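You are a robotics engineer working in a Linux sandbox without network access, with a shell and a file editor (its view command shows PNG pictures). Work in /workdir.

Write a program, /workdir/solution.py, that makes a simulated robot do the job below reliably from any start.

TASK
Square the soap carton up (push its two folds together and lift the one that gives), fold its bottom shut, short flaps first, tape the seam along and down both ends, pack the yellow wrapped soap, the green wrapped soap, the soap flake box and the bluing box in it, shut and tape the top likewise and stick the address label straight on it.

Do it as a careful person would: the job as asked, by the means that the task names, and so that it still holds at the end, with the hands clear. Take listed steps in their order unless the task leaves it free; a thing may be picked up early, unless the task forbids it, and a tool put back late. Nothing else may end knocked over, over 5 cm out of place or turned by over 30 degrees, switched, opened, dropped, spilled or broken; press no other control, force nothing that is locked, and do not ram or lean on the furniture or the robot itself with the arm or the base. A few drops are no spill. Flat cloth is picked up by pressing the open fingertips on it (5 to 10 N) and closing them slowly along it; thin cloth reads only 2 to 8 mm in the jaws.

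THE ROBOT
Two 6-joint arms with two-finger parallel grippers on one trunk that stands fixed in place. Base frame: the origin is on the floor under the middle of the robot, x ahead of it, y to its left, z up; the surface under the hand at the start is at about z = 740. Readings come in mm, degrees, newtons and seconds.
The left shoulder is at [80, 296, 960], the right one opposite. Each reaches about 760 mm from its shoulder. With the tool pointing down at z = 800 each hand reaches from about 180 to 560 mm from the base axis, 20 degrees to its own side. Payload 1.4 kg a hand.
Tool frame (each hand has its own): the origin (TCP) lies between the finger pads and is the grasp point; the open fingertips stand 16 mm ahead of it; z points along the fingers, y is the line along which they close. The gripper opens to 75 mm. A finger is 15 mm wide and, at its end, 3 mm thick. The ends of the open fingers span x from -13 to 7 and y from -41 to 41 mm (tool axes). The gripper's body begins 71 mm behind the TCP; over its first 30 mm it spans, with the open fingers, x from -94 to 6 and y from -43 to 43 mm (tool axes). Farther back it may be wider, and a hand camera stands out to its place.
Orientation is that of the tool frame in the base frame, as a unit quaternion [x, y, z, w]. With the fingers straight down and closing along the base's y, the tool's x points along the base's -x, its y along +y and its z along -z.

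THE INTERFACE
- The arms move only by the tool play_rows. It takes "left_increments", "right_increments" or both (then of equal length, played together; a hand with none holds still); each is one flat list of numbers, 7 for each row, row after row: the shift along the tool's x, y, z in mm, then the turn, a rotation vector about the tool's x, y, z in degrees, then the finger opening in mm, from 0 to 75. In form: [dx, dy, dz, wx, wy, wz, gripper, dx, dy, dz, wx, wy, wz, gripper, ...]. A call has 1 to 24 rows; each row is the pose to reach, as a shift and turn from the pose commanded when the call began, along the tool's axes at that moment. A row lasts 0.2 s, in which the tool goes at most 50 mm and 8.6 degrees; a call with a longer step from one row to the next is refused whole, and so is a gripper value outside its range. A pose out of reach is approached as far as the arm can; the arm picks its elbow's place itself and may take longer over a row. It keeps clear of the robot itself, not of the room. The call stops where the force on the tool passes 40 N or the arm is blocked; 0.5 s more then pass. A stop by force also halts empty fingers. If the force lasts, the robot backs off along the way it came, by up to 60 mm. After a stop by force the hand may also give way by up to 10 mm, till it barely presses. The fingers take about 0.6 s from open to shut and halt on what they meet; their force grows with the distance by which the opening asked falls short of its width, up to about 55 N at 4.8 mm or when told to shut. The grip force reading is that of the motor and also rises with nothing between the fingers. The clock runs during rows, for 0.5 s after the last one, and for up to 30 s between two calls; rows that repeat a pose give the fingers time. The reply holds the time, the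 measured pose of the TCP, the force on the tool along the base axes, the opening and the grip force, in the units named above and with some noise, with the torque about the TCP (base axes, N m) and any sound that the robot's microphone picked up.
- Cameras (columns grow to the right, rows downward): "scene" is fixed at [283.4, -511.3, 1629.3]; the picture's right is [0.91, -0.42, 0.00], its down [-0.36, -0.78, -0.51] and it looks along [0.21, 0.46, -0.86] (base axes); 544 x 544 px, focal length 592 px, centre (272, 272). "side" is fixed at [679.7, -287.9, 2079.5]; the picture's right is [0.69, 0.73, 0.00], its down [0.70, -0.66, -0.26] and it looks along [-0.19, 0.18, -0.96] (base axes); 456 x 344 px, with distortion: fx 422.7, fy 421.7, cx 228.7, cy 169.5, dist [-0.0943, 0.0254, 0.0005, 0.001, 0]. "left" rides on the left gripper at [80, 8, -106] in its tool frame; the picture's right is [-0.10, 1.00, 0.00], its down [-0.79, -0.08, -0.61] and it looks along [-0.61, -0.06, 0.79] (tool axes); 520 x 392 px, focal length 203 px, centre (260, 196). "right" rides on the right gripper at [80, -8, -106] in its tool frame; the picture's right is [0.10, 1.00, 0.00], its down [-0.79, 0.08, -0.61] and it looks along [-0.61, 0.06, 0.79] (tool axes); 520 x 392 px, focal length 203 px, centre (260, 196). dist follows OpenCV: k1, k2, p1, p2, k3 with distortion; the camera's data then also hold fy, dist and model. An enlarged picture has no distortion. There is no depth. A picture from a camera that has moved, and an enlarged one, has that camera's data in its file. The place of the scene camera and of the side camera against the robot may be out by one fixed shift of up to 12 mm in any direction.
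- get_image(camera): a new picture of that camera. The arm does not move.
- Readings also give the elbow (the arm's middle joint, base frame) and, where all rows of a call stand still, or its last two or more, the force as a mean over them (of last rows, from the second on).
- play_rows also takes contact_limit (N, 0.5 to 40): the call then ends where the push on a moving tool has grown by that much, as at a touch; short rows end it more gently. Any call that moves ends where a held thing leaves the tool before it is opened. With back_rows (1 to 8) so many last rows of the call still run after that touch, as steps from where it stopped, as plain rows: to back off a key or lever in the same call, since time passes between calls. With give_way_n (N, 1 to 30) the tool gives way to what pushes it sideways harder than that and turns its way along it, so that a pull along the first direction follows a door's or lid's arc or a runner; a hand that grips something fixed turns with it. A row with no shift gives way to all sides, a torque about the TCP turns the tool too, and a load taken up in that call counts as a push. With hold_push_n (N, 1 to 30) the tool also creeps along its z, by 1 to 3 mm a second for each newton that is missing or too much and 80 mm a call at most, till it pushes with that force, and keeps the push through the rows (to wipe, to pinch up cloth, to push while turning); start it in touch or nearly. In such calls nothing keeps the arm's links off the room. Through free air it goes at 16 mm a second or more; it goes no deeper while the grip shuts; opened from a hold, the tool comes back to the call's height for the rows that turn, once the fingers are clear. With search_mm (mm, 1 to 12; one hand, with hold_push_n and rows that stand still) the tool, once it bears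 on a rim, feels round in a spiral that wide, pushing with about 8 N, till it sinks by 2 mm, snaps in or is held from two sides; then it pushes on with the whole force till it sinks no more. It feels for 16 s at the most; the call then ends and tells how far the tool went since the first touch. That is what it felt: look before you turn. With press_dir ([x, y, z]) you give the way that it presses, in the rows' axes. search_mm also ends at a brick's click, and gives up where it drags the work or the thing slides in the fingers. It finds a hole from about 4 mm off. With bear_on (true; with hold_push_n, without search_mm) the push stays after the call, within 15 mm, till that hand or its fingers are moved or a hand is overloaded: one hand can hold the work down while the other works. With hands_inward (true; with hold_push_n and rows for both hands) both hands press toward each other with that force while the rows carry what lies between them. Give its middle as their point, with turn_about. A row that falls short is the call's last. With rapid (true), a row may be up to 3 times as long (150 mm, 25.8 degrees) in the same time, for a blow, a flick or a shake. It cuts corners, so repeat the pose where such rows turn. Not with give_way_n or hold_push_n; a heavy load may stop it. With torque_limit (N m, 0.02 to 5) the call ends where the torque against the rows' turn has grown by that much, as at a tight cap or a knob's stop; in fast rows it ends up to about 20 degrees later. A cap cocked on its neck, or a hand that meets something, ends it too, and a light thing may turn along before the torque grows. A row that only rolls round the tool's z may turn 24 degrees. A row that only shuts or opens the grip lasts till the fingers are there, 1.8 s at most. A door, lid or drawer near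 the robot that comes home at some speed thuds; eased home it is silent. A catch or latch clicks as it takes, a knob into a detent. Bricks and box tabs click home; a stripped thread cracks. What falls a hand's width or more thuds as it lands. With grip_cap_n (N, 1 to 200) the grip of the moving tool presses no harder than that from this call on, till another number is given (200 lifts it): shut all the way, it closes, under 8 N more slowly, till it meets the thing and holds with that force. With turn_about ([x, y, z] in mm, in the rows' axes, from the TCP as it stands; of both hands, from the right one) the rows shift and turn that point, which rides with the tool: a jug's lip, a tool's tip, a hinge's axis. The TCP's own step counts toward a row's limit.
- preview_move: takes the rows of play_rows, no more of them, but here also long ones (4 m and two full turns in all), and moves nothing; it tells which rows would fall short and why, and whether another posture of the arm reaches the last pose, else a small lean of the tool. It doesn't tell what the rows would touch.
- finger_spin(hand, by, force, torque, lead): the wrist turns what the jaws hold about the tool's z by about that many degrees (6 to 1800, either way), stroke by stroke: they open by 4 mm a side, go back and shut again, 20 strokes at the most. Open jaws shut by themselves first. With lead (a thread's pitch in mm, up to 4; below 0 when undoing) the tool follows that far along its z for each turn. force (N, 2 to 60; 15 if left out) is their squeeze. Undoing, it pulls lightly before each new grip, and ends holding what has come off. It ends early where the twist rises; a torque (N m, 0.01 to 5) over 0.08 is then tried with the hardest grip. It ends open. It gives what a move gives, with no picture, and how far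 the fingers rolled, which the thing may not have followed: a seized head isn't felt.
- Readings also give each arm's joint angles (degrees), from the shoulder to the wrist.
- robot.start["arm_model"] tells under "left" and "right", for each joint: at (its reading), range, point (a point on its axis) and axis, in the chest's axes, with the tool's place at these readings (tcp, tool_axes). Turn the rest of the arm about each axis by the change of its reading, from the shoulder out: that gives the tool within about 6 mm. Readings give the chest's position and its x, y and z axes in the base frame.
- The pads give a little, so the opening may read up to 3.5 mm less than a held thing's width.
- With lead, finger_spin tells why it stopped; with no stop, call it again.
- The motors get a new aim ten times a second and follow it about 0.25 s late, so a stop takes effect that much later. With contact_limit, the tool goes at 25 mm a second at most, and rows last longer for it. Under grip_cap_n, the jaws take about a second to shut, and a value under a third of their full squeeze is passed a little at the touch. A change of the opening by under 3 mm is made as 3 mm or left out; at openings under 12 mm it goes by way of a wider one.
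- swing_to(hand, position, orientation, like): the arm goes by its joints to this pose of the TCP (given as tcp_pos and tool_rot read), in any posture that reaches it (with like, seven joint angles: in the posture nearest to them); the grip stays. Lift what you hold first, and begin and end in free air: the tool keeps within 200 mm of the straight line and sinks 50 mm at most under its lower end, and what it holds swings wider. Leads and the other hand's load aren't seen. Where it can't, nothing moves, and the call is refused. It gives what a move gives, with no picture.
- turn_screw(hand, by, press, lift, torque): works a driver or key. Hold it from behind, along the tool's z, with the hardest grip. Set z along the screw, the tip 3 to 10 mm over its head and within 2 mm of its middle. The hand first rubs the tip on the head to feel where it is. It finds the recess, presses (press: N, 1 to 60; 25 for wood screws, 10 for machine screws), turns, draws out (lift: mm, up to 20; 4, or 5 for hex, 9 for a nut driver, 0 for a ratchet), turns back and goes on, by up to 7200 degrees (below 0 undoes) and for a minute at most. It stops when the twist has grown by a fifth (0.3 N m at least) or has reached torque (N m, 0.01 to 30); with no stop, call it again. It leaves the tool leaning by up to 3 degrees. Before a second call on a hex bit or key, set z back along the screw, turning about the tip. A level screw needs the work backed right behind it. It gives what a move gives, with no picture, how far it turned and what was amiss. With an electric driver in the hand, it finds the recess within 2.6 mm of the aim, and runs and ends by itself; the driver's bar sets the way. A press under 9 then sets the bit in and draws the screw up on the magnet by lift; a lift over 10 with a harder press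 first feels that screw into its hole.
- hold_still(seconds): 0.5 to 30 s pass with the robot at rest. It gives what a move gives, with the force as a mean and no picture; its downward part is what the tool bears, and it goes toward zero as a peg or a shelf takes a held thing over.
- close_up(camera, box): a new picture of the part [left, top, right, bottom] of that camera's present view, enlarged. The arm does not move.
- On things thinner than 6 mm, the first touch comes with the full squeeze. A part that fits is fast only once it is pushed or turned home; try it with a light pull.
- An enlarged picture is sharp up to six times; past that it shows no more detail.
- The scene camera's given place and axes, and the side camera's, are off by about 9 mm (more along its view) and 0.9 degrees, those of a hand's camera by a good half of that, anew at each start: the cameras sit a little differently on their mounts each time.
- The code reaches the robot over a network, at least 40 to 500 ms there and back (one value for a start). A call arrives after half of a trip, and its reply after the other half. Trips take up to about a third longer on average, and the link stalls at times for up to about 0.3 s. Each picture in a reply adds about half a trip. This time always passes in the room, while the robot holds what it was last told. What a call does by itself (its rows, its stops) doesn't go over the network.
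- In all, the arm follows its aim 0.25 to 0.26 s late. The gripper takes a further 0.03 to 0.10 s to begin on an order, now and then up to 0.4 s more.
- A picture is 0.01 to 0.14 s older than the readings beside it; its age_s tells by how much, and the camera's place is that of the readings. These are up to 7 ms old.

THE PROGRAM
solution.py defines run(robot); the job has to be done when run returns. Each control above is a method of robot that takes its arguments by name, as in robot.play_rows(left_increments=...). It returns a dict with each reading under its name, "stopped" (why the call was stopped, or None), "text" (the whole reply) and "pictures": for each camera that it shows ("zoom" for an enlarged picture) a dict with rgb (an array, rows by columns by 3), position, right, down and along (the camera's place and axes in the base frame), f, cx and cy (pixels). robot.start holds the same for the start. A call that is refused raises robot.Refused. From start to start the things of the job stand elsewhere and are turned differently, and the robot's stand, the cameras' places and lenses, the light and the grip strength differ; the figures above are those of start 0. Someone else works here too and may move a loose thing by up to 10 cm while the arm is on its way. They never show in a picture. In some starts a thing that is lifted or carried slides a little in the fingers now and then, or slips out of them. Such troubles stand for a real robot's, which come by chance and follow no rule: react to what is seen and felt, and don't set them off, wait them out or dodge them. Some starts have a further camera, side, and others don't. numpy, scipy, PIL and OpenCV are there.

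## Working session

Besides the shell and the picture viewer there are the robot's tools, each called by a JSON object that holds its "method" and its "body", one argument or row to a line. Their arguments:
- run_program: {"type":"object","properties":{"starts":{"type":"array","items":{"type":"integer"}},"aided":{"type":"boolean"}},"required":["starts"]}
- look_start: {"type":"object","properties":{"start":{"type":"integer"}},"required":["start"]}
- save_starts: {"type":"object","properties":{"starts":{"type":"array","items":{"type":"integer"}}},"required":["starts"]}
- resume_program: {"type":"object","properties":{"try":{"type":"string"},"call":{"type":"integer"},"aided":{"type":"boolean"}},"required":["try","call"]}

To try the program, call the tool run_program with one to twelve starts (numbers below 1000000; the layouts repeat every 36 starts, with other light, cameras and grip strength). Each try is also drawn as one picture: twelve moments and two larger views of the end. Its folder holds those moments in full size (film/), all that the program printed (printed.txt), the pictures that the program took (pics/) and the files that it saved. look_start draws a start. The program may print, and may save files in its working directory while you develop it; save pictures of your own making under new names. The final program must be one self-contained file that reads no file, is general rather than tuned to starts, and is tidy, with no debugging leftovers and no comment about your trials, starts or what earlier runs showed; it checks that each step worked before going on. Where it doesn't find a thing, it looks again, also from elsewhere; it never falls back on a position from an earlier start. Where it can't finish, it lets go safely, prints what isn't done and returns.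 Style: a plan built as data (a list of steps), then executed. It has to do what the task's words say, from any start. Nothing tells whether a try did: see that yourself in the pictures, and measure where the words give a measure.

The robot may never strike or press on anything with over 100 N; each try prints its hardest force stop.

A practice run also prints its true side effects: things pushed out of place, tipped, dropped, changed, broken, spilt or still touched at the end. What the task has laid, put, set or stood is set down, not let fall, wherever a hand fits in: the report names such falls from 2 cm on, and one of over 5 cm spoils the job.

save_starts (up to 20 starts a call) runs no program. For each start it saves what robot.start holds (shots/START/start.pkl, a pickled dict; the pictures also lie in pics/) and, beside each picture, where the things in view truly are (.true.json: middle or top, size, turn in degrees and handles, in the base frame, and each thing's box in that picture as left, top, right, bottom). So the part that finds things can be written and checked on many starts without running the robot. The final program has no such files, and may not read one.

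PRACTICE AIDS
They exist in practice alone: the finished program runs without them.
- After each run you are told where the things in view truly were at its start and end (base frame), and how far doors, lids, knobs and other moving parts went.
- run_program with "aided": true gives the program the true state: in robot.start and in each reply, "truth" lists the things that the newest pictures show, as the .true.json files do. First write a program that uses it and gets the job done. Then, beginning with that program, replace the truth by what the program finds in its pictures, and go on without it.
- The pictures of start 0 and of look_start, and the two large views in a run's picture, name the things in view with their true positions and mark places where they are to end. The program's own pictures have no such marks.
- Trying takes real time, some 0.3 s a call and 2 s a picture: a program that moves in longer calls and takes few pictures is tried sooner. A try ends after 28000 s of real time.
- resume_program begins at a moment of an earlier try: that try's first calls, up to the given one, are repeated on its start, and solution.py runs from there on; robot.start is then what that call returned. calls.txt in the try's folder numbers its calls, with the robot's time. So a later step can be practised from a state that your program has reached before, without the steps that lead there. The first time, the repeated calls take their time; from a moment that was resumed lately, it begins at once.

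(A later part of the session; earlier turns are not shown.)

View /workdir/dev/t.png

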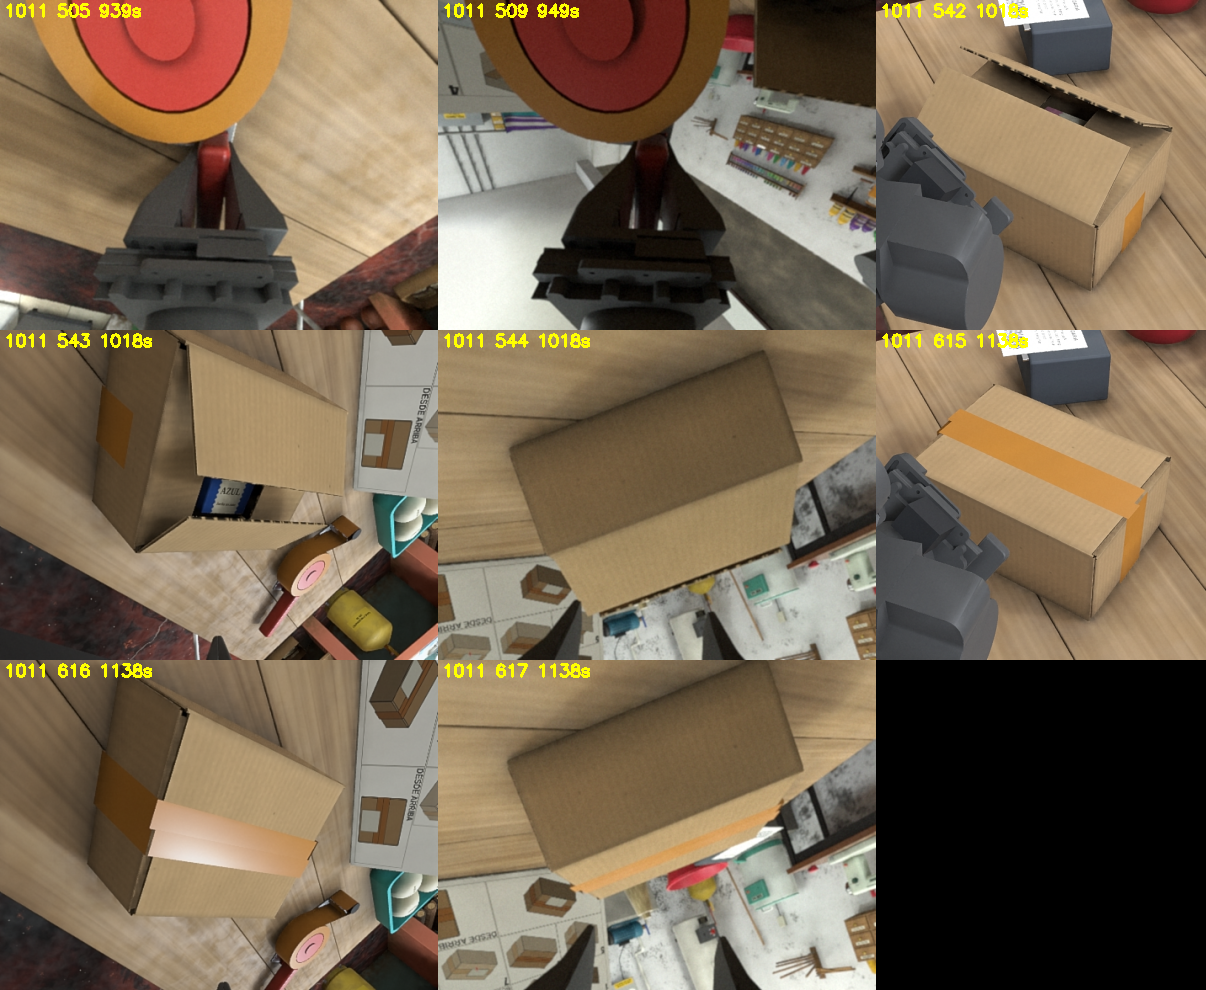

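```bash
cd /workdir; python3 dev/cv.py 081 1013 -l 960 1110;  python3 dev/cv.py 081 1010 -l 860 1310
```

```text
506:961 507:961I 508:963 509:969 510:971 511:972I 512:978 513:980 514:981 515:983 516:985 517:986 518:988 519:988Z 520:988I 521:990 522:992 523:993 524:994 525:995 526:996 527:998 528:998I 529:1000 530:1006 531:1008 532:1008I 533:1010 534:1012 535:1014 536:1017 537:1018 538:1020 539:1021 540:1023 541:1026 542:1029 543:1034 544:1036 545:1039 546:1040 547:1042 548:1043 549:1045 550:1046 551:1047 552:1049 553:1053 554:1058 555:1060 556:1061 557:1063 558:1064 559:1066 560:1072 561:1072 562:1073Z 563:1073Z 564:1073Z 565:1077Z 566:1078Z 567:1078Z 568:1078Z 569:1078Z 570:1078Z 571:1081 572:1081 573:1083 574:1083Z 575:1083Z 576:1083Z 577:1087 578:1088Z 579:1088I 580:1088Z 581:1090 582:1093 583:1096 584:1096Z 585:1096I 586:1096Z 587:1104 588:1105 589:1105Z 590:1105I 591:1108 592:1109 593:1110
464:861 465:866 466:866Z 467:866Z 468:866Z 469:871 470:871Z 471:871I 472:872Z 473:877 474:878 475:879 476:880 477:882 478:883 479:886 480:889 481:893hold_still 482:894 483:896 484:897 485:897Z 486:898I 487:898Z 488:903 489:903Z 490:904I 491:904Z 492:907 493:908 494:910 495:913 496:913Z 497:913I 498:913Z 499:921 500:922 501:923Z 502:923I 503:925 504:926 505:927 506:928 507:930 508:931 509:932 510:933 511:935 512:935I 513:938 514:944 515:946 516:946I 517:948 518:950 519:952 520:954 521:955 522:957 523:959 524:961 525:964 526:966 527:972 528:974 529:976 530:978 531:980 532:981 533:982 534:984 535:985 536:987 537:990 538:996 539:997 540:999 541:1000 542:1002 543:1003 544:1009 545:1011 546:1011Z 547:1011Z 548:1011Z 549:1013Z 550:1013Z 551:1013Z 552:1013Z 553:1014Z 554:1014Z 555:1016 556:1017 557:1019 558:1019Z 559:1019Z 560:1019Z 561:1027 562:1027Z 563:1027I 564:1028I 565:1032 566:1035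 567:1040 568:1041 569:1041 570:1043 571:1044 572:1045swing_to 573:1046swing_to 574:1052 575:1052 576:1053Z 577:1053Z 578:1053Z 579:1060 580:1061Z 581:1061I 582:1061I 583:1066 584:1069 585:1070 586:1071 587:1072 588:1074 589:1074swing_to 590:1075swing_to 591:1081 592:1082 593:1082Z 594:1082Z 595:1082Z 596:1090 597:1090Z 598:1090I 599:1090I 600:1095 601:1098 602:1099 603:1100 604:1101 605:1102 606:1103swing_to 607:1104swing_to 608:1110 609:1111 610:1111Z 611:1111Z 612:1111Z 613:1119 614:1119Z 615:1119I 616:1119I 617:1122 618:1125 619:1126 620:1127 621:1128 622:1130 623:1130swing_to 624:1131swing_to 625:1137 626:1138 627:1138Z 628:1138Z 629:1138Z 630:1146 631:1146Z 632:1146I 633:1146I 634:1151 635:1154 636:1158 637:1160 638:1161 639:1167 640:1168 641:1168Z 642:1168Z 643:1169I 644:1173 645:1173Z 646:1173I 647:1173Z 648:1176 649:1177 650:1179 651:1182 652:1182Z 653:1182I 654:1182Z 655:1190 656:1192 657:1192Z 658:1192I 659:1194 660:1196 661:1197 662:1200 663:1200I 664:1202 665:1208 666:1210 667:1210I 668:1212 669:1214 670:1215 671:1218 672:1219 673:1221 674:1223 675:1225 676:1228 677:1230 678:1236 679:1237 680:1240 681:1242 682:1244 683:1245 684:1246 685:1248 686:1249 687:1250 688:1254 689:1260 690:1261 691:1262 692:1264 693:1266 694:1267 695:1273 696:1275 697:1275Z 698:1275Z 699:1275Z 700:1276Z 701:1277Z 702:1277Z 703:1280 704:1281Z 705:1281I 706:1283 707:1284 708:1285 709:1286 710:1288 711:1289 712:1290 713:1292 714:1293 715:1295 716:1296 717:1297 718:1299 719:1300 720:1300Z 721:1301I 722:1306 723:1307Z 724:1307Z 725:1309
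```

```bash
cd /workdir; H=290 C=4 python3 dev/cv.py 081 1013:532,565-567 1010:485-487,489,516,549-551,576,577,593,594
```

```text
16
```

View /workdir/dev/t.png

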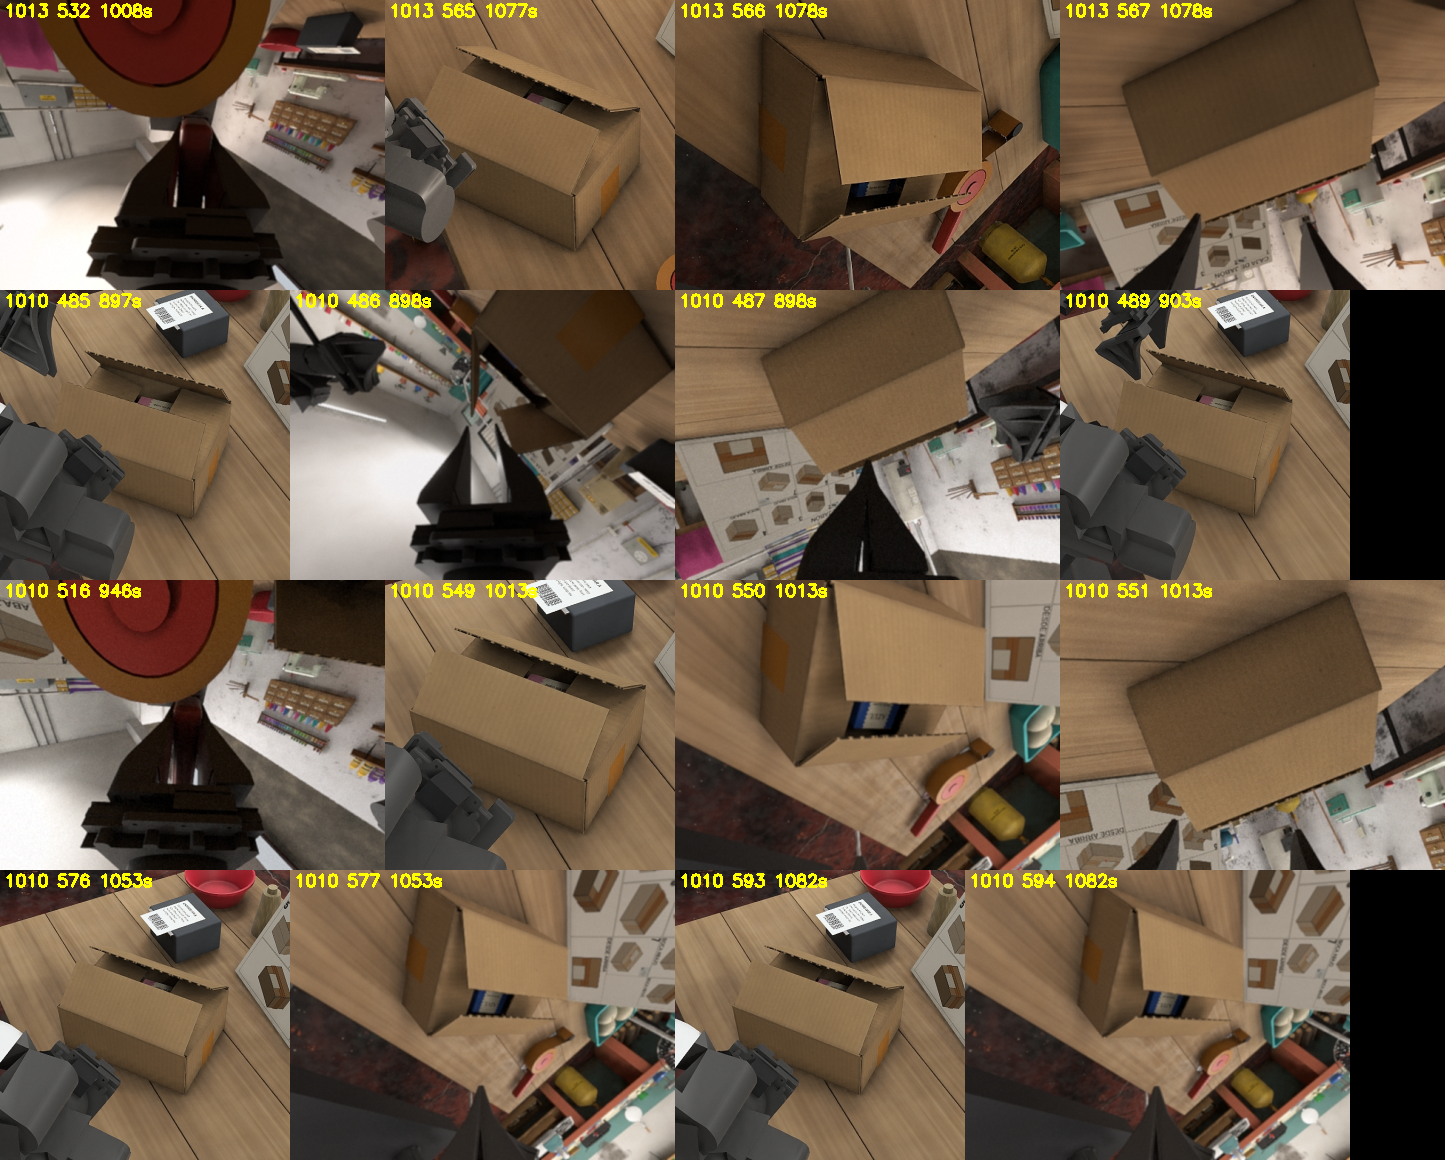

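```bash
cd /workdir; grep -n "def dev_gun" -A14 dev/dbg.py; W=150 dev/lg 080 180 "tape the top" | head -36; grep -l "tape does not run" runs/0[67]*/log.txt runs/080*/log.txt; cat runs/0[4-8]*/log.txt 2>/dev/null | grep -o -i "heard[^]]*\]" | sort | uniq -c | sort -rn | head
```

```text
112:def dev_gun(job, tag):
113-    rig = job.rig; box = job.carton.pose; G = box.inv() @ rig.pose('right') @ job.holding['right'][1].inv()
114-    text = ''
115-    if tag in ('ready', 'mid', 'bottom', 'c0', 'c1', 'c2', 'cut') and dev_shot(job, 600):
116-        t = fresh(0.5).get('red tape gun'); text = carton_truth(fresh(0.5))[1]
117-        if t: text = 'gun err %s ' % (G((-141.5, 50.5, 0)) - box.inv()(t['centre'])) + text
118-    log('  gun', tag, 't=%.0f' % rig.reply['time_s'], G.p - (0, 0, 52.25), 'op', rig.opening('right'), ''.join(w[0] for w in rig.heard), text.split(' top ')[0])
119-class _P(pickle.Pickler):
120-    def persistent_id(self, o):
121-        if isinstance(o, type) and globals().get(o.__name__) is o and o.__name__ not in ('Rotation',): return ('c', o.__name__)
122-        if o is self.robot: return ('r',)
123-class _U(pickle.Unpickler):
124-    def persistent_load(self, pid): return globals()[pid[1]] if pid[0] == 'c' else self.robot
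125-def pdump(name, x, robot=_P):
126-    with open(name, 'wb') as f:
--- 20 tape the top
 v1010_carton m=0.26 slr [421.8 -193.2 792.2] 37.0 moved 0 0.6 {'far': 37, 'near': 37} err [0.5 -1 0.2] 0.4 TRUE [421.3 -192.3 792 ] yaw 36.6 top [0 0
 LAG l 96 F 15.0 press_flaps_shut
 pressed l t=1021 p [369.8 -119.8 858.4] err [37.8 -48.6 65.3] [-12.6 -9.6 0 ] F [0 -0.9 15 ] op 54.2 room 57
 pressed r t=1021 p [501.3 -316.1 911 ] err [0.6 -1.2 -1 ] [0.1 0.2 -0.1] F [0.5 0.5 -0.8] op 0.0 room 4
 pressed TRUE [421.3 -192.3 792 ] yaw 36.6 top [0 0 100] walls 89.9 {'bt': 90, 'fb': 90, 'ft': 90, 'lb': 98, 'lt': 105, 'rt': 90}
 v1021_carton m=0.25 slr [419.5 -191.8 792.2] 38.0 moved 3 1.0 {'far': 90, 'near': 90} err [-1.8 0.5 0.2] 1.3 TRUE [421.3 -192.3 792 ] yaw 36.6 top [0
 far hold [60 40 42 -60] 2.7
 v1029_thing m=0.96 sr [451.4 -467.9 769 ] moved 1 0.0 red tape gun err [-1 -0.5 0 ] 0.3 tilt 0
 gun ready t=1053 [1.6 -165.6 -47.7] op 22.0 rrrrrrrrrrrrs gun err [3 -3.2 0.4] TRUE [421.2 -192.3 792 ] yaw 36.6
 grasp [3 2.2] [0 -0.8]
 LAG l 68 F 13.6 run_tape
 gun wall t=1058 [-0.1 -136.6 -55.9] op 22.0 rrrrrrrrrrrrsr 
 gun over t=1062 [-2.5 -91.7 11.8] op 22.0 rr 
 LAG l 98 F 14.6 run_tape
 gun down t=1066 [-1 -104.6 11.1] op 22.0 rr 
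 gun mid t=1068 [0.4 -21.3 10.3] op 22.0 rrrr gun err [1.9 -2.9 -1.3] TRUE [421.2 -192.3 792 ] yaw 36.6
 LAG l 68 F 11.4 run_tape
 gun end t=1084 [-2.8 103.6 12.3] op 22.0 rrrrrrrrr 
 gun drop t=1086 [-3.5 152 -4.8] op 21.7 rrrrrrrrr 
 gun off t=1088 [2.5 140 -10.4] op 21.7 rrrrrrrrr 
 LAG l 72 F 8.9 run_tape
 gun wall2 t=1090 [-0.9 128.3 -5.8] op 22.0 rrrrrrrrrr 
 gun half t=1092 [0.8 128.6 -36.4] op 21.7 rrrrrrrrrrr 
 gun bottom t=1093 [1.2 128.6 -55.1] op 21.7 rrrrrrrrrrrsr gun err [3.1 -6 2.5] TRUE [421.1 -192.3 792 ] yaw 36.6
 LAG l 58 F 8.9 run_tape
 gun c0 t=1095 [5.5 146 -56.1] op 21.7 rrrrrrrrrrrsr gun err [2.4 -1.7 1.7] TRUE [421.1 -192.3 792 ] yaw 36.6
 gun c1 t=1097 [1.8 159.8 -51.9] op 21.7 rrrrrrrrrrrsr gun err [3.5 -5 1.8] TRUE [421.1 -192.3 792 ] yaw 36.6
 gun c2 t=1099 [0.8 159.2 -52.2] op 21.7 rrrrrrrrrrrsr gun err [3 -5.3 1.5] TRUE [421.2 -192.3 792 ] yaw 36.6
 gun cut t=1103 [-2.4 60.2 64.6] op 21.7 rrrrrrrrrrrsrs gun err [1.3 -4.9 0.5] TRUE [421.2 -192.3 792 ] yaw 36.6
 v1125_carton m=0.38 slr [421.8 -194 792.2] 37.0 moved 3 1.0 err [0.4 -2 0.2] 0.4 TRUE [421.4 -192 792 ] yaw 36.6 top [0 0 100] walls 89.9 {'bb': 90, 
 tape s [54 48 44 42 37 40 49 56 67 66 -99 -99] l [15 21 23 23 22 24 26 26 -99 -99 71 69] r [54 48 43 46 48 46 43 43 -99 -99 -99 -99]
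DONE 20 tape the top call 609 t=1130.5 real 1664 cpu 193
--- 21 put the tape gun back
 gun from home 2 24
 shift gun [232 10 0 0 0 0 0] 0.0 [53.7 23.6]
runs/062_start1/log.txt
runs/062_start2/log.txt
runs/062_start3/log.txt
runs/064_start0/log.txt
runs/071_start76/log.txt
runs/071_start77/log.txt
runs/074_start124/log.txt
runs/074_start134/log.txt
runs/075_start134/log.txt
runs/075_start136/log.txt
runs/075_start139/log.txt
runs/075_start140/log.txt
runs/075_start141/log.txt
runs/078_start175/log.txt
runs/078_start178/log.txt
runs/079_start175/log.txt
runs/080_start189/log.txt
     40 heard: rip']
      6 heard: snap']
      4 heard: snap, rip']
      2 heard: snap', 'stops so far: 1', 'stopped in row 14 (right hand): the arm was blocked; the commanded pose is now the measured one']
      2 heard: rip, rip']
      1 heard: rip, rip, rip']
```

```bash
cd /workdir; for f in runs/07[4589]*/log.txt runs/080*/log.txt; do awk -v f=$f '/^--- /{step=$0} /gun (wall|over|down|mid|end|bottom|cut) /{n=split($0,a," op "); split(a[2],b," "); s=s" "$2":"length(b[2]) (b[2]~/s/?"s":"")} / tape s /{t=$0} /tape does not run/{print f, step; print "  ", s; print "  ", substr(t,1,150)} /gun ready/{s=""}' $f; done
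```

```text
runs/074_start124/log.txt --- 19 tape the top
    wall:10s over:0 down:0 mid:3 end:0 bottom:3 cut:3
     tape s [ 26  36  32  31 -99 -99 -99 -99   2   2 -99 -99] l [ 22  46  51 153  90  80  46  24 -99 -99   1   2] r [  1   0   2   2   0   1   3   0 -99 
runs/074_start134/log.txt --- 19 tape the top
    wall:10s over:0 down:0 mid:1s end:1s bottom:5s cut:6s
     tape s [  3   3   3 -29 -99 -99 -99 -99 -99 -99 -99 -99] l [ 17  33  40 139  61  46  10   8 -99 -99  63  54] r [  1   0   0   0   1   0  -1   0 -99 
runs/074_start134/log.txt --- 19 tape the top
    wall:7s over:0 down:0 mid:1s end:1s bottom:2s cut:3s
     tape s [  1   1   3 -22 -99 -99 -99 -99 -99 -99 -99 -99] l [ 12  33  38 136  57  46   6   7 -99 -99  59  56] r [  0   0   0   1   0   0   1   1 -99 
runs/074_start134/log.txt --- 19 tape the top
    wall:4s over:0 down:0 mid:1s end:1s bottom:2s cut:3s
     tape s [  3   3   1 -29 -99 -99 -99 -99 -99 -99 -99 -99] l [ 14  34  39 131  54  45   6   6 -99 -99  60  52] r [ -1   0  -1   0   0   1   1   2 -99 
runs/074_start134/log.txt --- 19 tape the top
    wall:4s over:0 down:0 mid:1s end:1s bottom:2s cut:3s
     tape s [  2   4   5 -99 -17 -99 -99 -99 -99 -99 -99 -99] l [ 11  34  38 139  55  39   7   7 -99 -99  53  47] r [  0   1   1   1   1   2   0   0 -99 
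runs/075_start134/log.txt --- 20 tape the top
    wall:11s over:0 down:0 mid:1s end:1s bottom:1s cut:1s
     tape s [  4   4   2 -99 -99 -99 -99 -99 -99 -99 -99 -99] l [ 17  31  39  63  76  26   9   5 -99 -99   1   1] r [  2   2  -1   1   0   0   0   0 -99 
runs/075_start136/log.txt --- 20 tape the top
    wall:9s over:0 down:0 mid:3 end:0 bottom:1 cut:2s
     tape s [ 46 -99 -99 -99 -99 -99 -99 -99 -99 -99 -99 -99] l [  3  22  25 140  52  47  25   3 -99 -99   0   2] r [ -1   2  -1   1  -1   2   0   1 -99 
runs/075_start139/log.txt --- 10 tape the bottom
    wall:1 over:1 down:1 mid:2 end:5 bottom:7 cut:8
     tape s [-99 -99 -99 -99 -99 -99 -99 -99 -99 -99 -99 -99] l [ 32  40  45  44  46  46  43  27 -99 -99  -1  -3] r [-99 -99 -99 -99 -99 -99 -99 -99 -99 
runs/075_start139/log.txt --- 20 tape the top
    wall:4s over:0 down:0 mid:1s end:1s bottom:2s cut:3s
     tape s [-99 -99 -99 -99 -99 -99 -99 -99 -99 -99 -99 -99] l [  0  -1  -1 103  83  80   8  27 -99 -99  -1  -1] r [  1   2   1   0   1   0   3   0 -99 
runs/075_start139/log.txt --- 20 tape the top
    wall:4s over:0 down:0 mid:1s end:1s bottom:2s cut:3s
     tape s [-99 -99 -99 -99 -99 -99 -99 -99 -99 -99 -99 -99] l [  1   0  16 107  81  77   7  25 -99 -99   2   4] r [ -2   2   2   3   1   0   3   1 -99 
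runs/075_start140/log.txt --- 10 tape the bottom
    wall:0 over:2 down:2 mid:3 end:7s bottom:9s cut:10s
     tape s [ 64  65  62  64  61  62  -1  32  73  75 -99 -99] l [ 12  17  24  27  29  31  -2  17 -99 -99  94  86] r [-99 -99 -99 -99 -99 -99 -99 -99 -99 
runs/075_start141/log.txt --- 10 tape the bottom
    wall:0 over:1 down:2 mid:3 end:6s bottom:9s cut:10s
     tape s [ 50  52  53  52  52  53   0  51  62  55 -99 -99] l [ 17  21  28  35  39  40   1  40 -99 -99  90  79] r [-99 -99 -99 -99 -99 -99 -99 -99 -99 
runs/078_start175/log.txt --- 20 tape the top
    wall:11s over:0 down:0 mid:3 end:0 bottom:3 cut:3
     tape s [ 35  49  51  76  61  53  47  25   0   0 -99 -99] l [ 18  38  38 122 108  71  36  15 -99 -99   2  -1] r [  1   1   1  -1   0   0   0   0 -99 
runs/078_start175/log.txt --- 20 tape the top
    wall:2s over:0 down:0 mid:3 end:1 bottom:1 cut:1
     tape s [ 23  48  53  77  60  51  48  25   1   0 -99 -99] l [ 18  38  37 121  96  73  35  12 -99 -99   0   1] r [  0   0   1   0   0   0   0   0 -99 
runs/078_start178/log.txt --- 10 tape the bottom
    wall:0 over:2 down:2 mid:3 end:8 bottom:9 cut:9
     tape s [-99 -99 -99 -99 -99 -99 -99 -99 -99 -99 -99 -99] l [ 49  50  48  47  42  31  20  27 -99 -99   7   2] r [-99 -99 -99 -99 -99 -99 -99 -99 -99 
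runs/079_start175/log.txt --- 20 tape the top
    wall:11s over:0 down:0 mid:3 end:0 bottom:5s cut:6s
     tape s [ 37  46  50  73  55  50  47  24   1   1 -99 -99] l [ 16  37  33 132  92  67  31  11 -99 -99  67  58] r [ -1   1   1   0   0   2   1   1 -99 
runs/080_start189/log.txt --- 20 tape the top
    wall:12s over:2 down:2 mid:2 end:8s bottom:12s cut:13s
     tape s [ 15  -1   1  29 -99 -99 -99 -99 -99 -99 -99 -99] l [ 14   0  -1  31  30  30  30  23 -99 -99  73  60] r [ 11  -1   1  23  27  19  18  24 -99 
```

```bash
cd /workdir; for f in runs/07[89]*/log.txt runs/080*/log.txt; do awk -v f=$(echo $f | cut -c6-17) '/^--- /{step=$5} /gun (ready|wall|over|down|mid|end) /{n=split($0,a," op "); split(a[2],b," "); h=b[2]; if (h !~ /^[rs]+$/) h=""; if ($2=="ready") base=length(h); if ($2=="wall") {h=substr(h,base+1); p=$0; sub(/.*\[/,"",p); split($0,q,"[][]"); s=s" ["q[2]"]"}; if ($2!="ready") s=s" "$2":"h; if ($2=="over"||$2=="down") {split($0,q,"[][]"); s=s"["q[2]"]"}} /gun cut/{print f, step, s} /gun ready/{s=""}' $f; done | sed 's/_start/ /' | cut -c1-170
```

```text
078 146 bottom  [   1.1 -134.1  -53.4] wall: over:rr[ -8.2 -88.7  11.4] down:rr[  -1.9 -101.7    9.1] mid:rrr end:rrrrrrrrr
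078 146 top  [   1.9 -134.   -57.4] wall:r over:r[ -3.1 -91.2  11.9] down:r[  -2.4 -101.     9.3] mid:rr end:rrrrrr
078 147 bottom  [  -1.6 -132.5  -57.7] wall: over:r[ -2.3 -89.6  13.6] down:r[   0.9 -102.2    9.9] mid:rr end:rrrrrrrr
078 147 top  [   0.  -131.9  -58.5] wall:r over:rr[ -3.2 -83.8  13. ] down:rr[ -2.2 -98.5   9.7] mid:rrr end:rrrrrrr
078 149 bottom  [  -1.  -134.9  -55.9] wall: over:r[ -4.4 -95.9  14.4] down:rr[   1.  -104.9   10.9] mid:rrr end:rrrrrrrrr
078 149 top  [  -1.3 -130.6  -57.5] wall:r over:rr[ -3.4 -89.8  15.6] down:rr[   0.3 -100.5   13.2] mid:rrr end:rrrrrrrr
078 150 bottom  [   1.4 -135.4  -51.9] wall:r over:r[ -9.6 -85.1   9. ] down:rr[  -3.4 -101.5    7.6] mid:rrr end:rrrrrrrr
078 150 top  [   0.7 -133.7  -54.7] wall:r over:r[ -4.9 -84.3  11.3] down:rr[  -1.5 -100.4    9.6] mid:rrrr end:rrrrrrrrr
078 152 bottom  [   0.9 -134.2  -54.6] wall:r over:r[ -7.3 -87.1  10.5] down:r[  -1.4 -102.     7.9] mid:rr end:rrrrrrrr
078 152 top  [  -0.3 -133.1  -57.9] wall:r over:r[ -5.8 -81.2   9.1] down:rr[ -4.5 -96.3   6.7] mid:rrr end:rrrrrrrr
078 158 bottom  [  -1.4 -133.5  -56.5] wall: over:r[ -4.  -92.7  13.8] down:rr[   0.8 -103.7   10.9] mid:rrr end:rrrrrrrr
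078 164 bottom  [   0.9 -133.7  -54.3] wall: over:[ -8.1 -87.9  11.3] down:r[   0.2 -101.6    8.2] mid:rr end:rrrrrrr
078 164 top  [   0.5 -132.8  -57.8] wall:r over:r[ -3.6 -91.   13.5] down:rr[ -1.9 -99.3  11.1] mid:rrr end:rrrrrrrr
078 168 bottom  [   0.9 -134.7  -56.7] wall: over:rr[ -5.9 -90.9  12.8] down:rr[  -0.5 -105.6   10.3] mid:rrrr end:rrrrrrrrr
078 168 top  [  -1.7 -130.8  -56.8] wall:r over:rr[ -5.4 -89.   13.5] down:rr[  -1.9 -100.9   10.4] mid:rrr end:rrrrrrr
078 173 bottom  [   0.8 -137.9  -51.6] wall:r over:rr[ -7.1 -93.5  10.8] down:rr[  -1.  -104.9    9.6] mid:rrrr end:rrrrrrrrr
078 173 top  [   2.2 -133.2  -56. ] wall:r over:r[ -4.9 -87.7  12. ] down:r[  -1.3 -101.4   11. ] mid:rr end:rrrrrr
078 175 bottom  [   0.4 -132.6  -56.5] wall: over:r[ -7.5 -81.    8.8] down:r[ -3.  -97.2   6.2] mid:rr end:rrrrrrrr
078 175 top  [  -2.3 -132.5  -59.9] wall: over:[ -8.9 -80.    9. ] down:[ -5.1 -97.2   5.7] mid: end:
078 175 top  [   0.9 -132.9  -54.6] wall: over:[  0.  -97.2  19.8] down:[   5.1 -107.9   17.7] mid: end:r
078 175 top  [   1.3 -133.4  -56.6] wall:r over:r[ -6.3 -81.8  11.4] down:rr[ -2.7 -99.3   9.3] mid:rrr end:rrrrrrrr
078 178 bottom  [   0.5 -134.6  -56.2] wall: over:rr[ -2.8 -86.3  15.7] down:rr[   2.7 -107.8   13.3] mid:rrr end:rrrrrrrr
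078 178 bottom  [   1.1 -133.6  -56. ] wall: over:rr[ -7.2 -87.8  12.4] down:rr[  -0.8 -102.4   10. ] mid:rrr end:rrrrrrrr
078 178 top  [   1.3 -131.   -57.1] wall:r over:r[ -3.8 -86.4  13. ] down:rr[ -0.8 -99.2   9.6] mid:rrr end:rrrrrrrr
078 179 bottom  [  -0.1 -132.7  -55.6] wall:r over:r[-11.  -82.4  10.1] down:rr[ -4.5 -97.3   4.8] mid:rrr end:rrrrrrrr
078 179 top  [  -1.2 -132.9  -59.3] wall:r over:rr[ -3.  -90.3  13.6] down:rrr[   0.9 -102.8   11.6] mid:rrrr end:rrrrrrrrr
079 175 top  [  -0.8 -132.3  -58.5] wall: over:[ -6.3 -84.8  11.1] down:[ -2.6 -98.6   8.2] mid: end:
079 175 top  [  -0.3 -133.5  -55.8] wall:r over:r[ -5.7 -85.5  12.4] down:rr[ -3.4 -99.2  10.9] mid:rrr end:rrrrrrrrr
080 180 bottom  [   1.7 -134.1  -54. ] wall: over:rr[ -9.  -84.5  10. ] down:rr[   1.3 -102.5    8.7] mid:rrrr end:rrrrrrrrr
080 180 top  [  -0.1 -136.6  -55.9] wall:r over:rr[ -2.5 -91.7  11.8] down:rr[  -1.  -104.6   11.1] mid:rrrr end:rrrrrrrrr
080 181 bottom  [   0.1 -134.5  -53.8] wall: over:r[ -9.1 -85.5  11.2] down:r[  -1.4 -102.2    8.1] mid:rrr end:rrrrrrr
080 181 top  [   0.7 -132.6  -56.6] wall:r over:r[ -4.1 -89.3  12.2] down:r[  -3.6 -100.3    9.3] mid:rr end:rrrrrrr
080 187 bottom  [   1.3 -135.9  -53.3] wall:r over:r[-10.9 -84.9   8.4] down:r[  -3.5 -101.9    5.4] mid:rrr end:rrrrrrrr
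080 187 top  [  -0.6 -130.7  -54.9] wall:r over:r[ -3.8 -87.8  13.5] down:r[ -1.5 -98.   10.6] mid:rr end:rrrrrrr
080 189 bottom  [   1.1 -139.1  -54.2] wall: over:r[ -7.9 -94.4  11.6] down:r[  -0.3 -108.    10.3] mid:rrr end:rrrrrrrr
080 189 top  [  -0.2 -134.7  -56.2] wall:r over:rr[ -2.3 -97.2  16.4] down:rr[   3.2 -107.    14.7] mid:rr end:rrsrrrrr
080 189 top  [   0.  -132.8  -56.2] wall:r over:r[ -7.1 -81.4   9.2] down:rr[ -4.3 -97.1   8. ] mid:rrr end:rrrrrrrr
080 190 bottom  [   1.5 -132.7  -54. ] wall:r over:r[ -9.4 -87.6  10.1] down:r[  -1.8 -100.8    8.5] mid:rr end:rrrrrr
080 190 top  [   0.3 -130.4  -57.5] wall:r over:r[ -6.4 -81.6  10.1] down:rr[ -3.9 -95.6   8.6] mid:rrr end:rrrrrrr
080 191 bottom  [   1.2 -130.5  -56.6] wall: over:r[ -4.5 -92.3  14. ] down:r[   0.9 -100.4   11.3] mid:rr end:rrrrrrr
080 191 top  [   0.7 -134.6  -57.4] wall:r over:rr[ -3.4 -89.4  14.3] down:rr[  -0.7 -104.4   11.3] mid:rrr end:rrrrrrrr
080 192 bottom  [   2.2 -134.9  -53.3] wall:r over:[-10.6 -81.8  10. ] down:r[ -4.7 -99.3   5.6] mid:rr end:rrrrrrr
080 192 top  [   1.7 -134.2  -55.6] wall:r over:[ -5.5 -82.9   8.9] down:r[ -6.8 -97.1   6.8] mid:rr end:rrrrrrr
080 193 bottom  [  -0.  -132.6  -54.8] wall: over:r[ -7.5 -84.8  10.8] down:rr[  -1.6 -100.5    8.8] mid:rrr end:rrrrrrrrr
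080 193 top  [  -2.  -131.9  -56.7] wall:r over:r[ -6.6 -88.   12.5] down:rr[ -3.3 -99.7   9.9] mid:rrr end:rrrrrrrr
080 194 bottom  [  -1.2 -135.   -57.6] wall: over:r[ -6.8 -90.8  10.2] down:rr[  -1.8 -102.     7.5] mid:rrr end:rrrrrrrr
080 194 top  [  -1.5 -127.7  -58.4] wall:r over:r[ -1.1 -85.   13.8] down:rr[ -2.8 -96.8  10.7] mid:rrr end:rrrrrrr
080 195 bottom  [   0.8 -132.9  -56. ] wall: over:rr[ -5.9 -87.1  10.8] down:rrr[  -2.3 -100.6    8.7] mid:rrrr end:rrrrrrrrrr
080 195 top  [   0.7 -132.4  -55.9] wall:r over:rr[ -2.8 -88.   15.8] down:rr[   7.3 -109.1   19.1] mid:rrr end:rrrrrrr
080 196 bottom  [   2.2 -134.6  -55.8] wall:r over:r[-10.3 -84.8   8.8] down:rr[ -6.  -99.    5.6] mid:rrr end:rrrrrrrr
080 196 top  [   0.3 -134.1  -56.1] wall:r over:r[ -7.6 -80.4  10.1] down:rr[ -2.6 -98.9   8.5] mid:rrr end:rrrrrrr
```

```bash
cd /workdir; python3 dev/cv.py 081 1011 -l 360 400; python3 dev/cv.py 081 1013 -l 1110 1135 ; H=260 C=4 python3 dev/cv.py 081 1011:505,509,578,582 1013:528,532,600,604 1010:512,516,663,667; W=200 dev/lg 079 175 "tape the top" | grep -E "gun |thing" | head -30
```

```text
166:361hold_still 167:363 168:364 169:366 170:366Z 171:366I 172:366Z 173:374 174:374Z 175:374I 176:374Z 177:377 178:379 179:382 180:382Z 181:382I 182:383Z 183:390 184:392 185:392Z 186:392I 187:395 188:396 189:397 190:398
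594:1111 595:1112 596:1114 597:1115 598:1116 599:1118 600:1118I 601:1120 602:1126 603:1128 604:1128I 605:1130 606:1132 607:1134
12
 v1133_thing m=0.95 sr [497.2 -613 769 ] moved 4 0.7 red tape gun err [0.1 0.3 0 ] -0.5 tilt 0
 gun ready t=1161 [-1.2 -164.1 -50.9] op 21.8 rrrrrrrrrrs gun err [-22.6 -2.4 0.1] TRUE [419.3 -194.6 792 ] yaw 33.7
 gun wall t=1166 [-0.8 -132.3 -58.5] op 21.8 rrrrrrrrrrs 
 gun over t=1171 [-6.3 -84.8 11.1] op 21.8 
 gun down t=1174 [-2.6 -98.6 8.2] op 21.8 
 gun mid t=1176 [-0.7 -20.7 8.2] op 21.8 gun err [-23.8 -3 -2.5] TRUE [419.3 -194.6 792 ] yaw 33.7
 gun end t=1194 [-5.3 105.6 8.2] op 21.8 
 gun drop t=1197 [-2.9 155.4 -7.7] op 21.8 
 gun off t=1198 [-0.3 141.9 -13.9] op 21.8 
 gun wall2 t=1201 [-6.7 124.1 -8.4] op 21.8 r 
 gun half t=1202 [-2.6 125.3 -37.7] op 21.8 rr 
 gun bottom t=1204 [-2.2 125.7 -57.2] op 21.8 rrrsr gun err [6 -13.8 2.3] TRUE [417.4 -195.6 792 ] yaw 34.2
 gun c0 t=1206 [2.1 148.1 -63.9] op 21.8 rrrsr gun err [5.7 -9.7 2.6] TRUE [417.4 -195.6 792 ] yaw 34.2
 gun c1 t=1208 [1.6 165.4 -56.5] op 21.8 rrrsr gun err [7 -12.4 1.2] TRUE [417.4 -195.6 792 ] yaw 34.2
 gun c2 t=1211 [0.9 164.6 -57.2] op 21.8 rrrsr gun err [6.5 -13 0.5] TRUE [417.9 -195.1 792 ] yaw 35.0
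 gun cut t=1215 [-1.4 59.9 61.8] op 21.8 rrrsrs gun err [6.7 -6.5 -4.8] TRUE [417.9 -195.1 792 ] yaw 35.0
 v1284_thing m=0.92 sr [497.3 -622.5 769 ] moved 10 1.1 red tape gun err [0.5 -0.8 0 ] -0.4 tilt 0
 gun ready t=1313 [-0.4 -165.5 -48 ] op 21.8 rrrsrs gun err [1.1 -3 1.3] TRUE [417.7 -195.1 792 ] yaw 35.0
 gun wall t=1318 [-0.3 -133.5 -55.8] op 21.8 rrrsrsr 
 gun over t=1323 [-5.7 -85.5 12.4] op 21.8 r 
 gun down t=1326 [-3.4 -99.2 10.9] op 21.8 rr 
 gun mid t=1328 [-0 -22 10.9] op 21.8 rrr gun err [-0.1 -2.9 -1.3] TRUE [417.7 -195.1 792 ] yaw 35.0
 gun end t=1346 [-3.3 102.2 12.6] op 21.8 rrrrrrrrr 
 gun drop t=1349 [-1.4 154.5 -1.4] op 21.8 rrrrrrrrrr 
 gun off t=1350 [1 141.2 -13.7] op 21.8 rrrrrrrrrr 
 gun wall2 t=1352 [-4.8 128.8 -9.4] op 21.8 rrrrrrrrrr 
 gun half t=1354 [-1.7 129.5 -35.2] op 21.8 rrrrrrrrrrr 
 gun bottom t=1356 [-0.8 129.7 -54.2] op 21.8 rrrrrrrrrrrrsr gun err [-1 -8.5 4.7] TRUE [417.9 -195.1 792 ] yaw 35.0
 gun c0 t=1358 [3.3 149.6 -58 ] op 21.8 rrrrrrrrrrrrsr gun err [-1.5 -4.7 5.1] TRUE [417.9 -195.1 792 ] yaw 35.0
 gun c1 t=1360 [1.2 164 -53 ] op 21.8 rrrrrrrrrrrrsr gun err [-1.2 -8.8 4.8] TRUE [417.9 -195.1 792 ] yaw 35.0
```

View /workdir/dev/t.png

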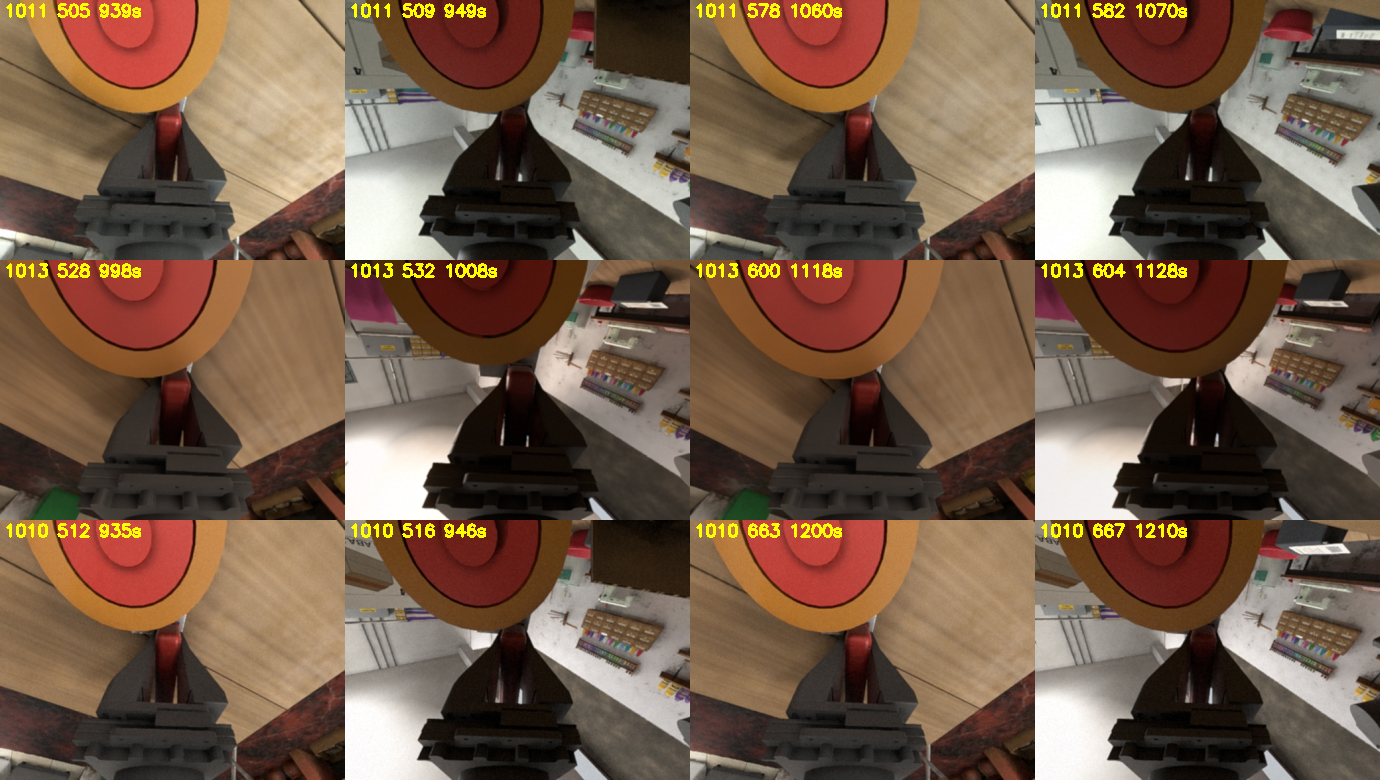

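```bash
cd /workdir; H=330 C=4 python3 dev/cv.py 081 1011:486,492,493,496,509,562,563,582 1010:496,497,501,516
```

```text
12
```

View /workdir/dev/t.png

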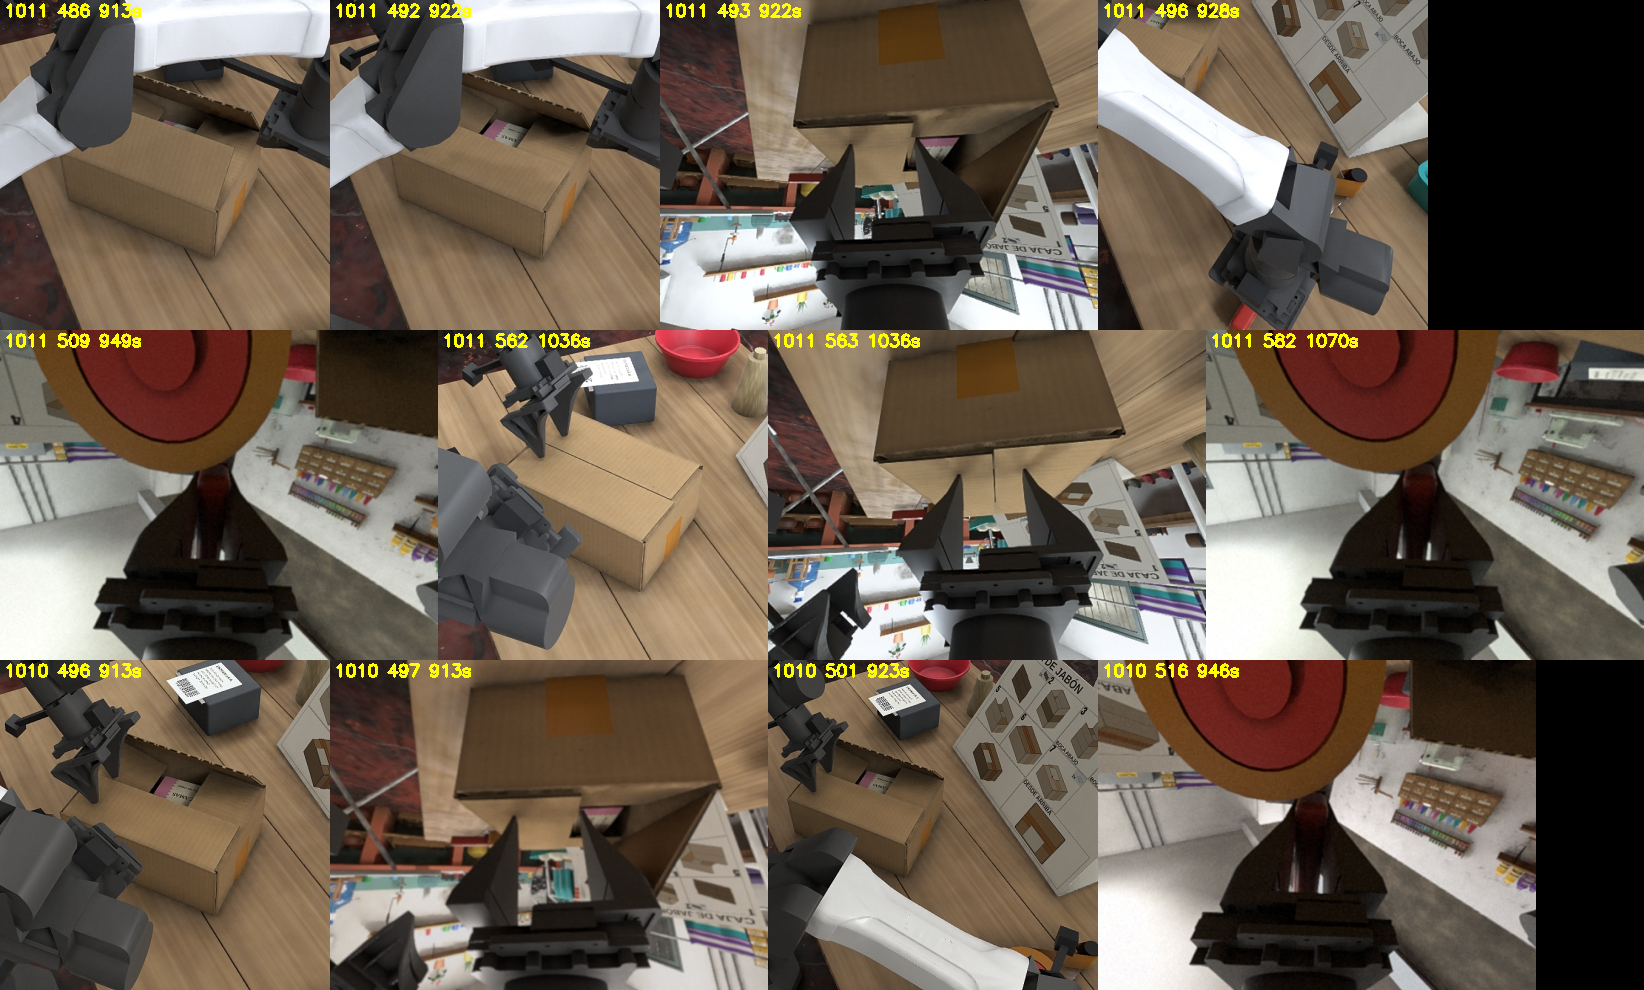

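```bash
cd /workdir; H=300 C=4 python3 dev/cv.py 081 1010:562,563,580,581,597,598,631,632,641,642,645,646
```

```text
12
```

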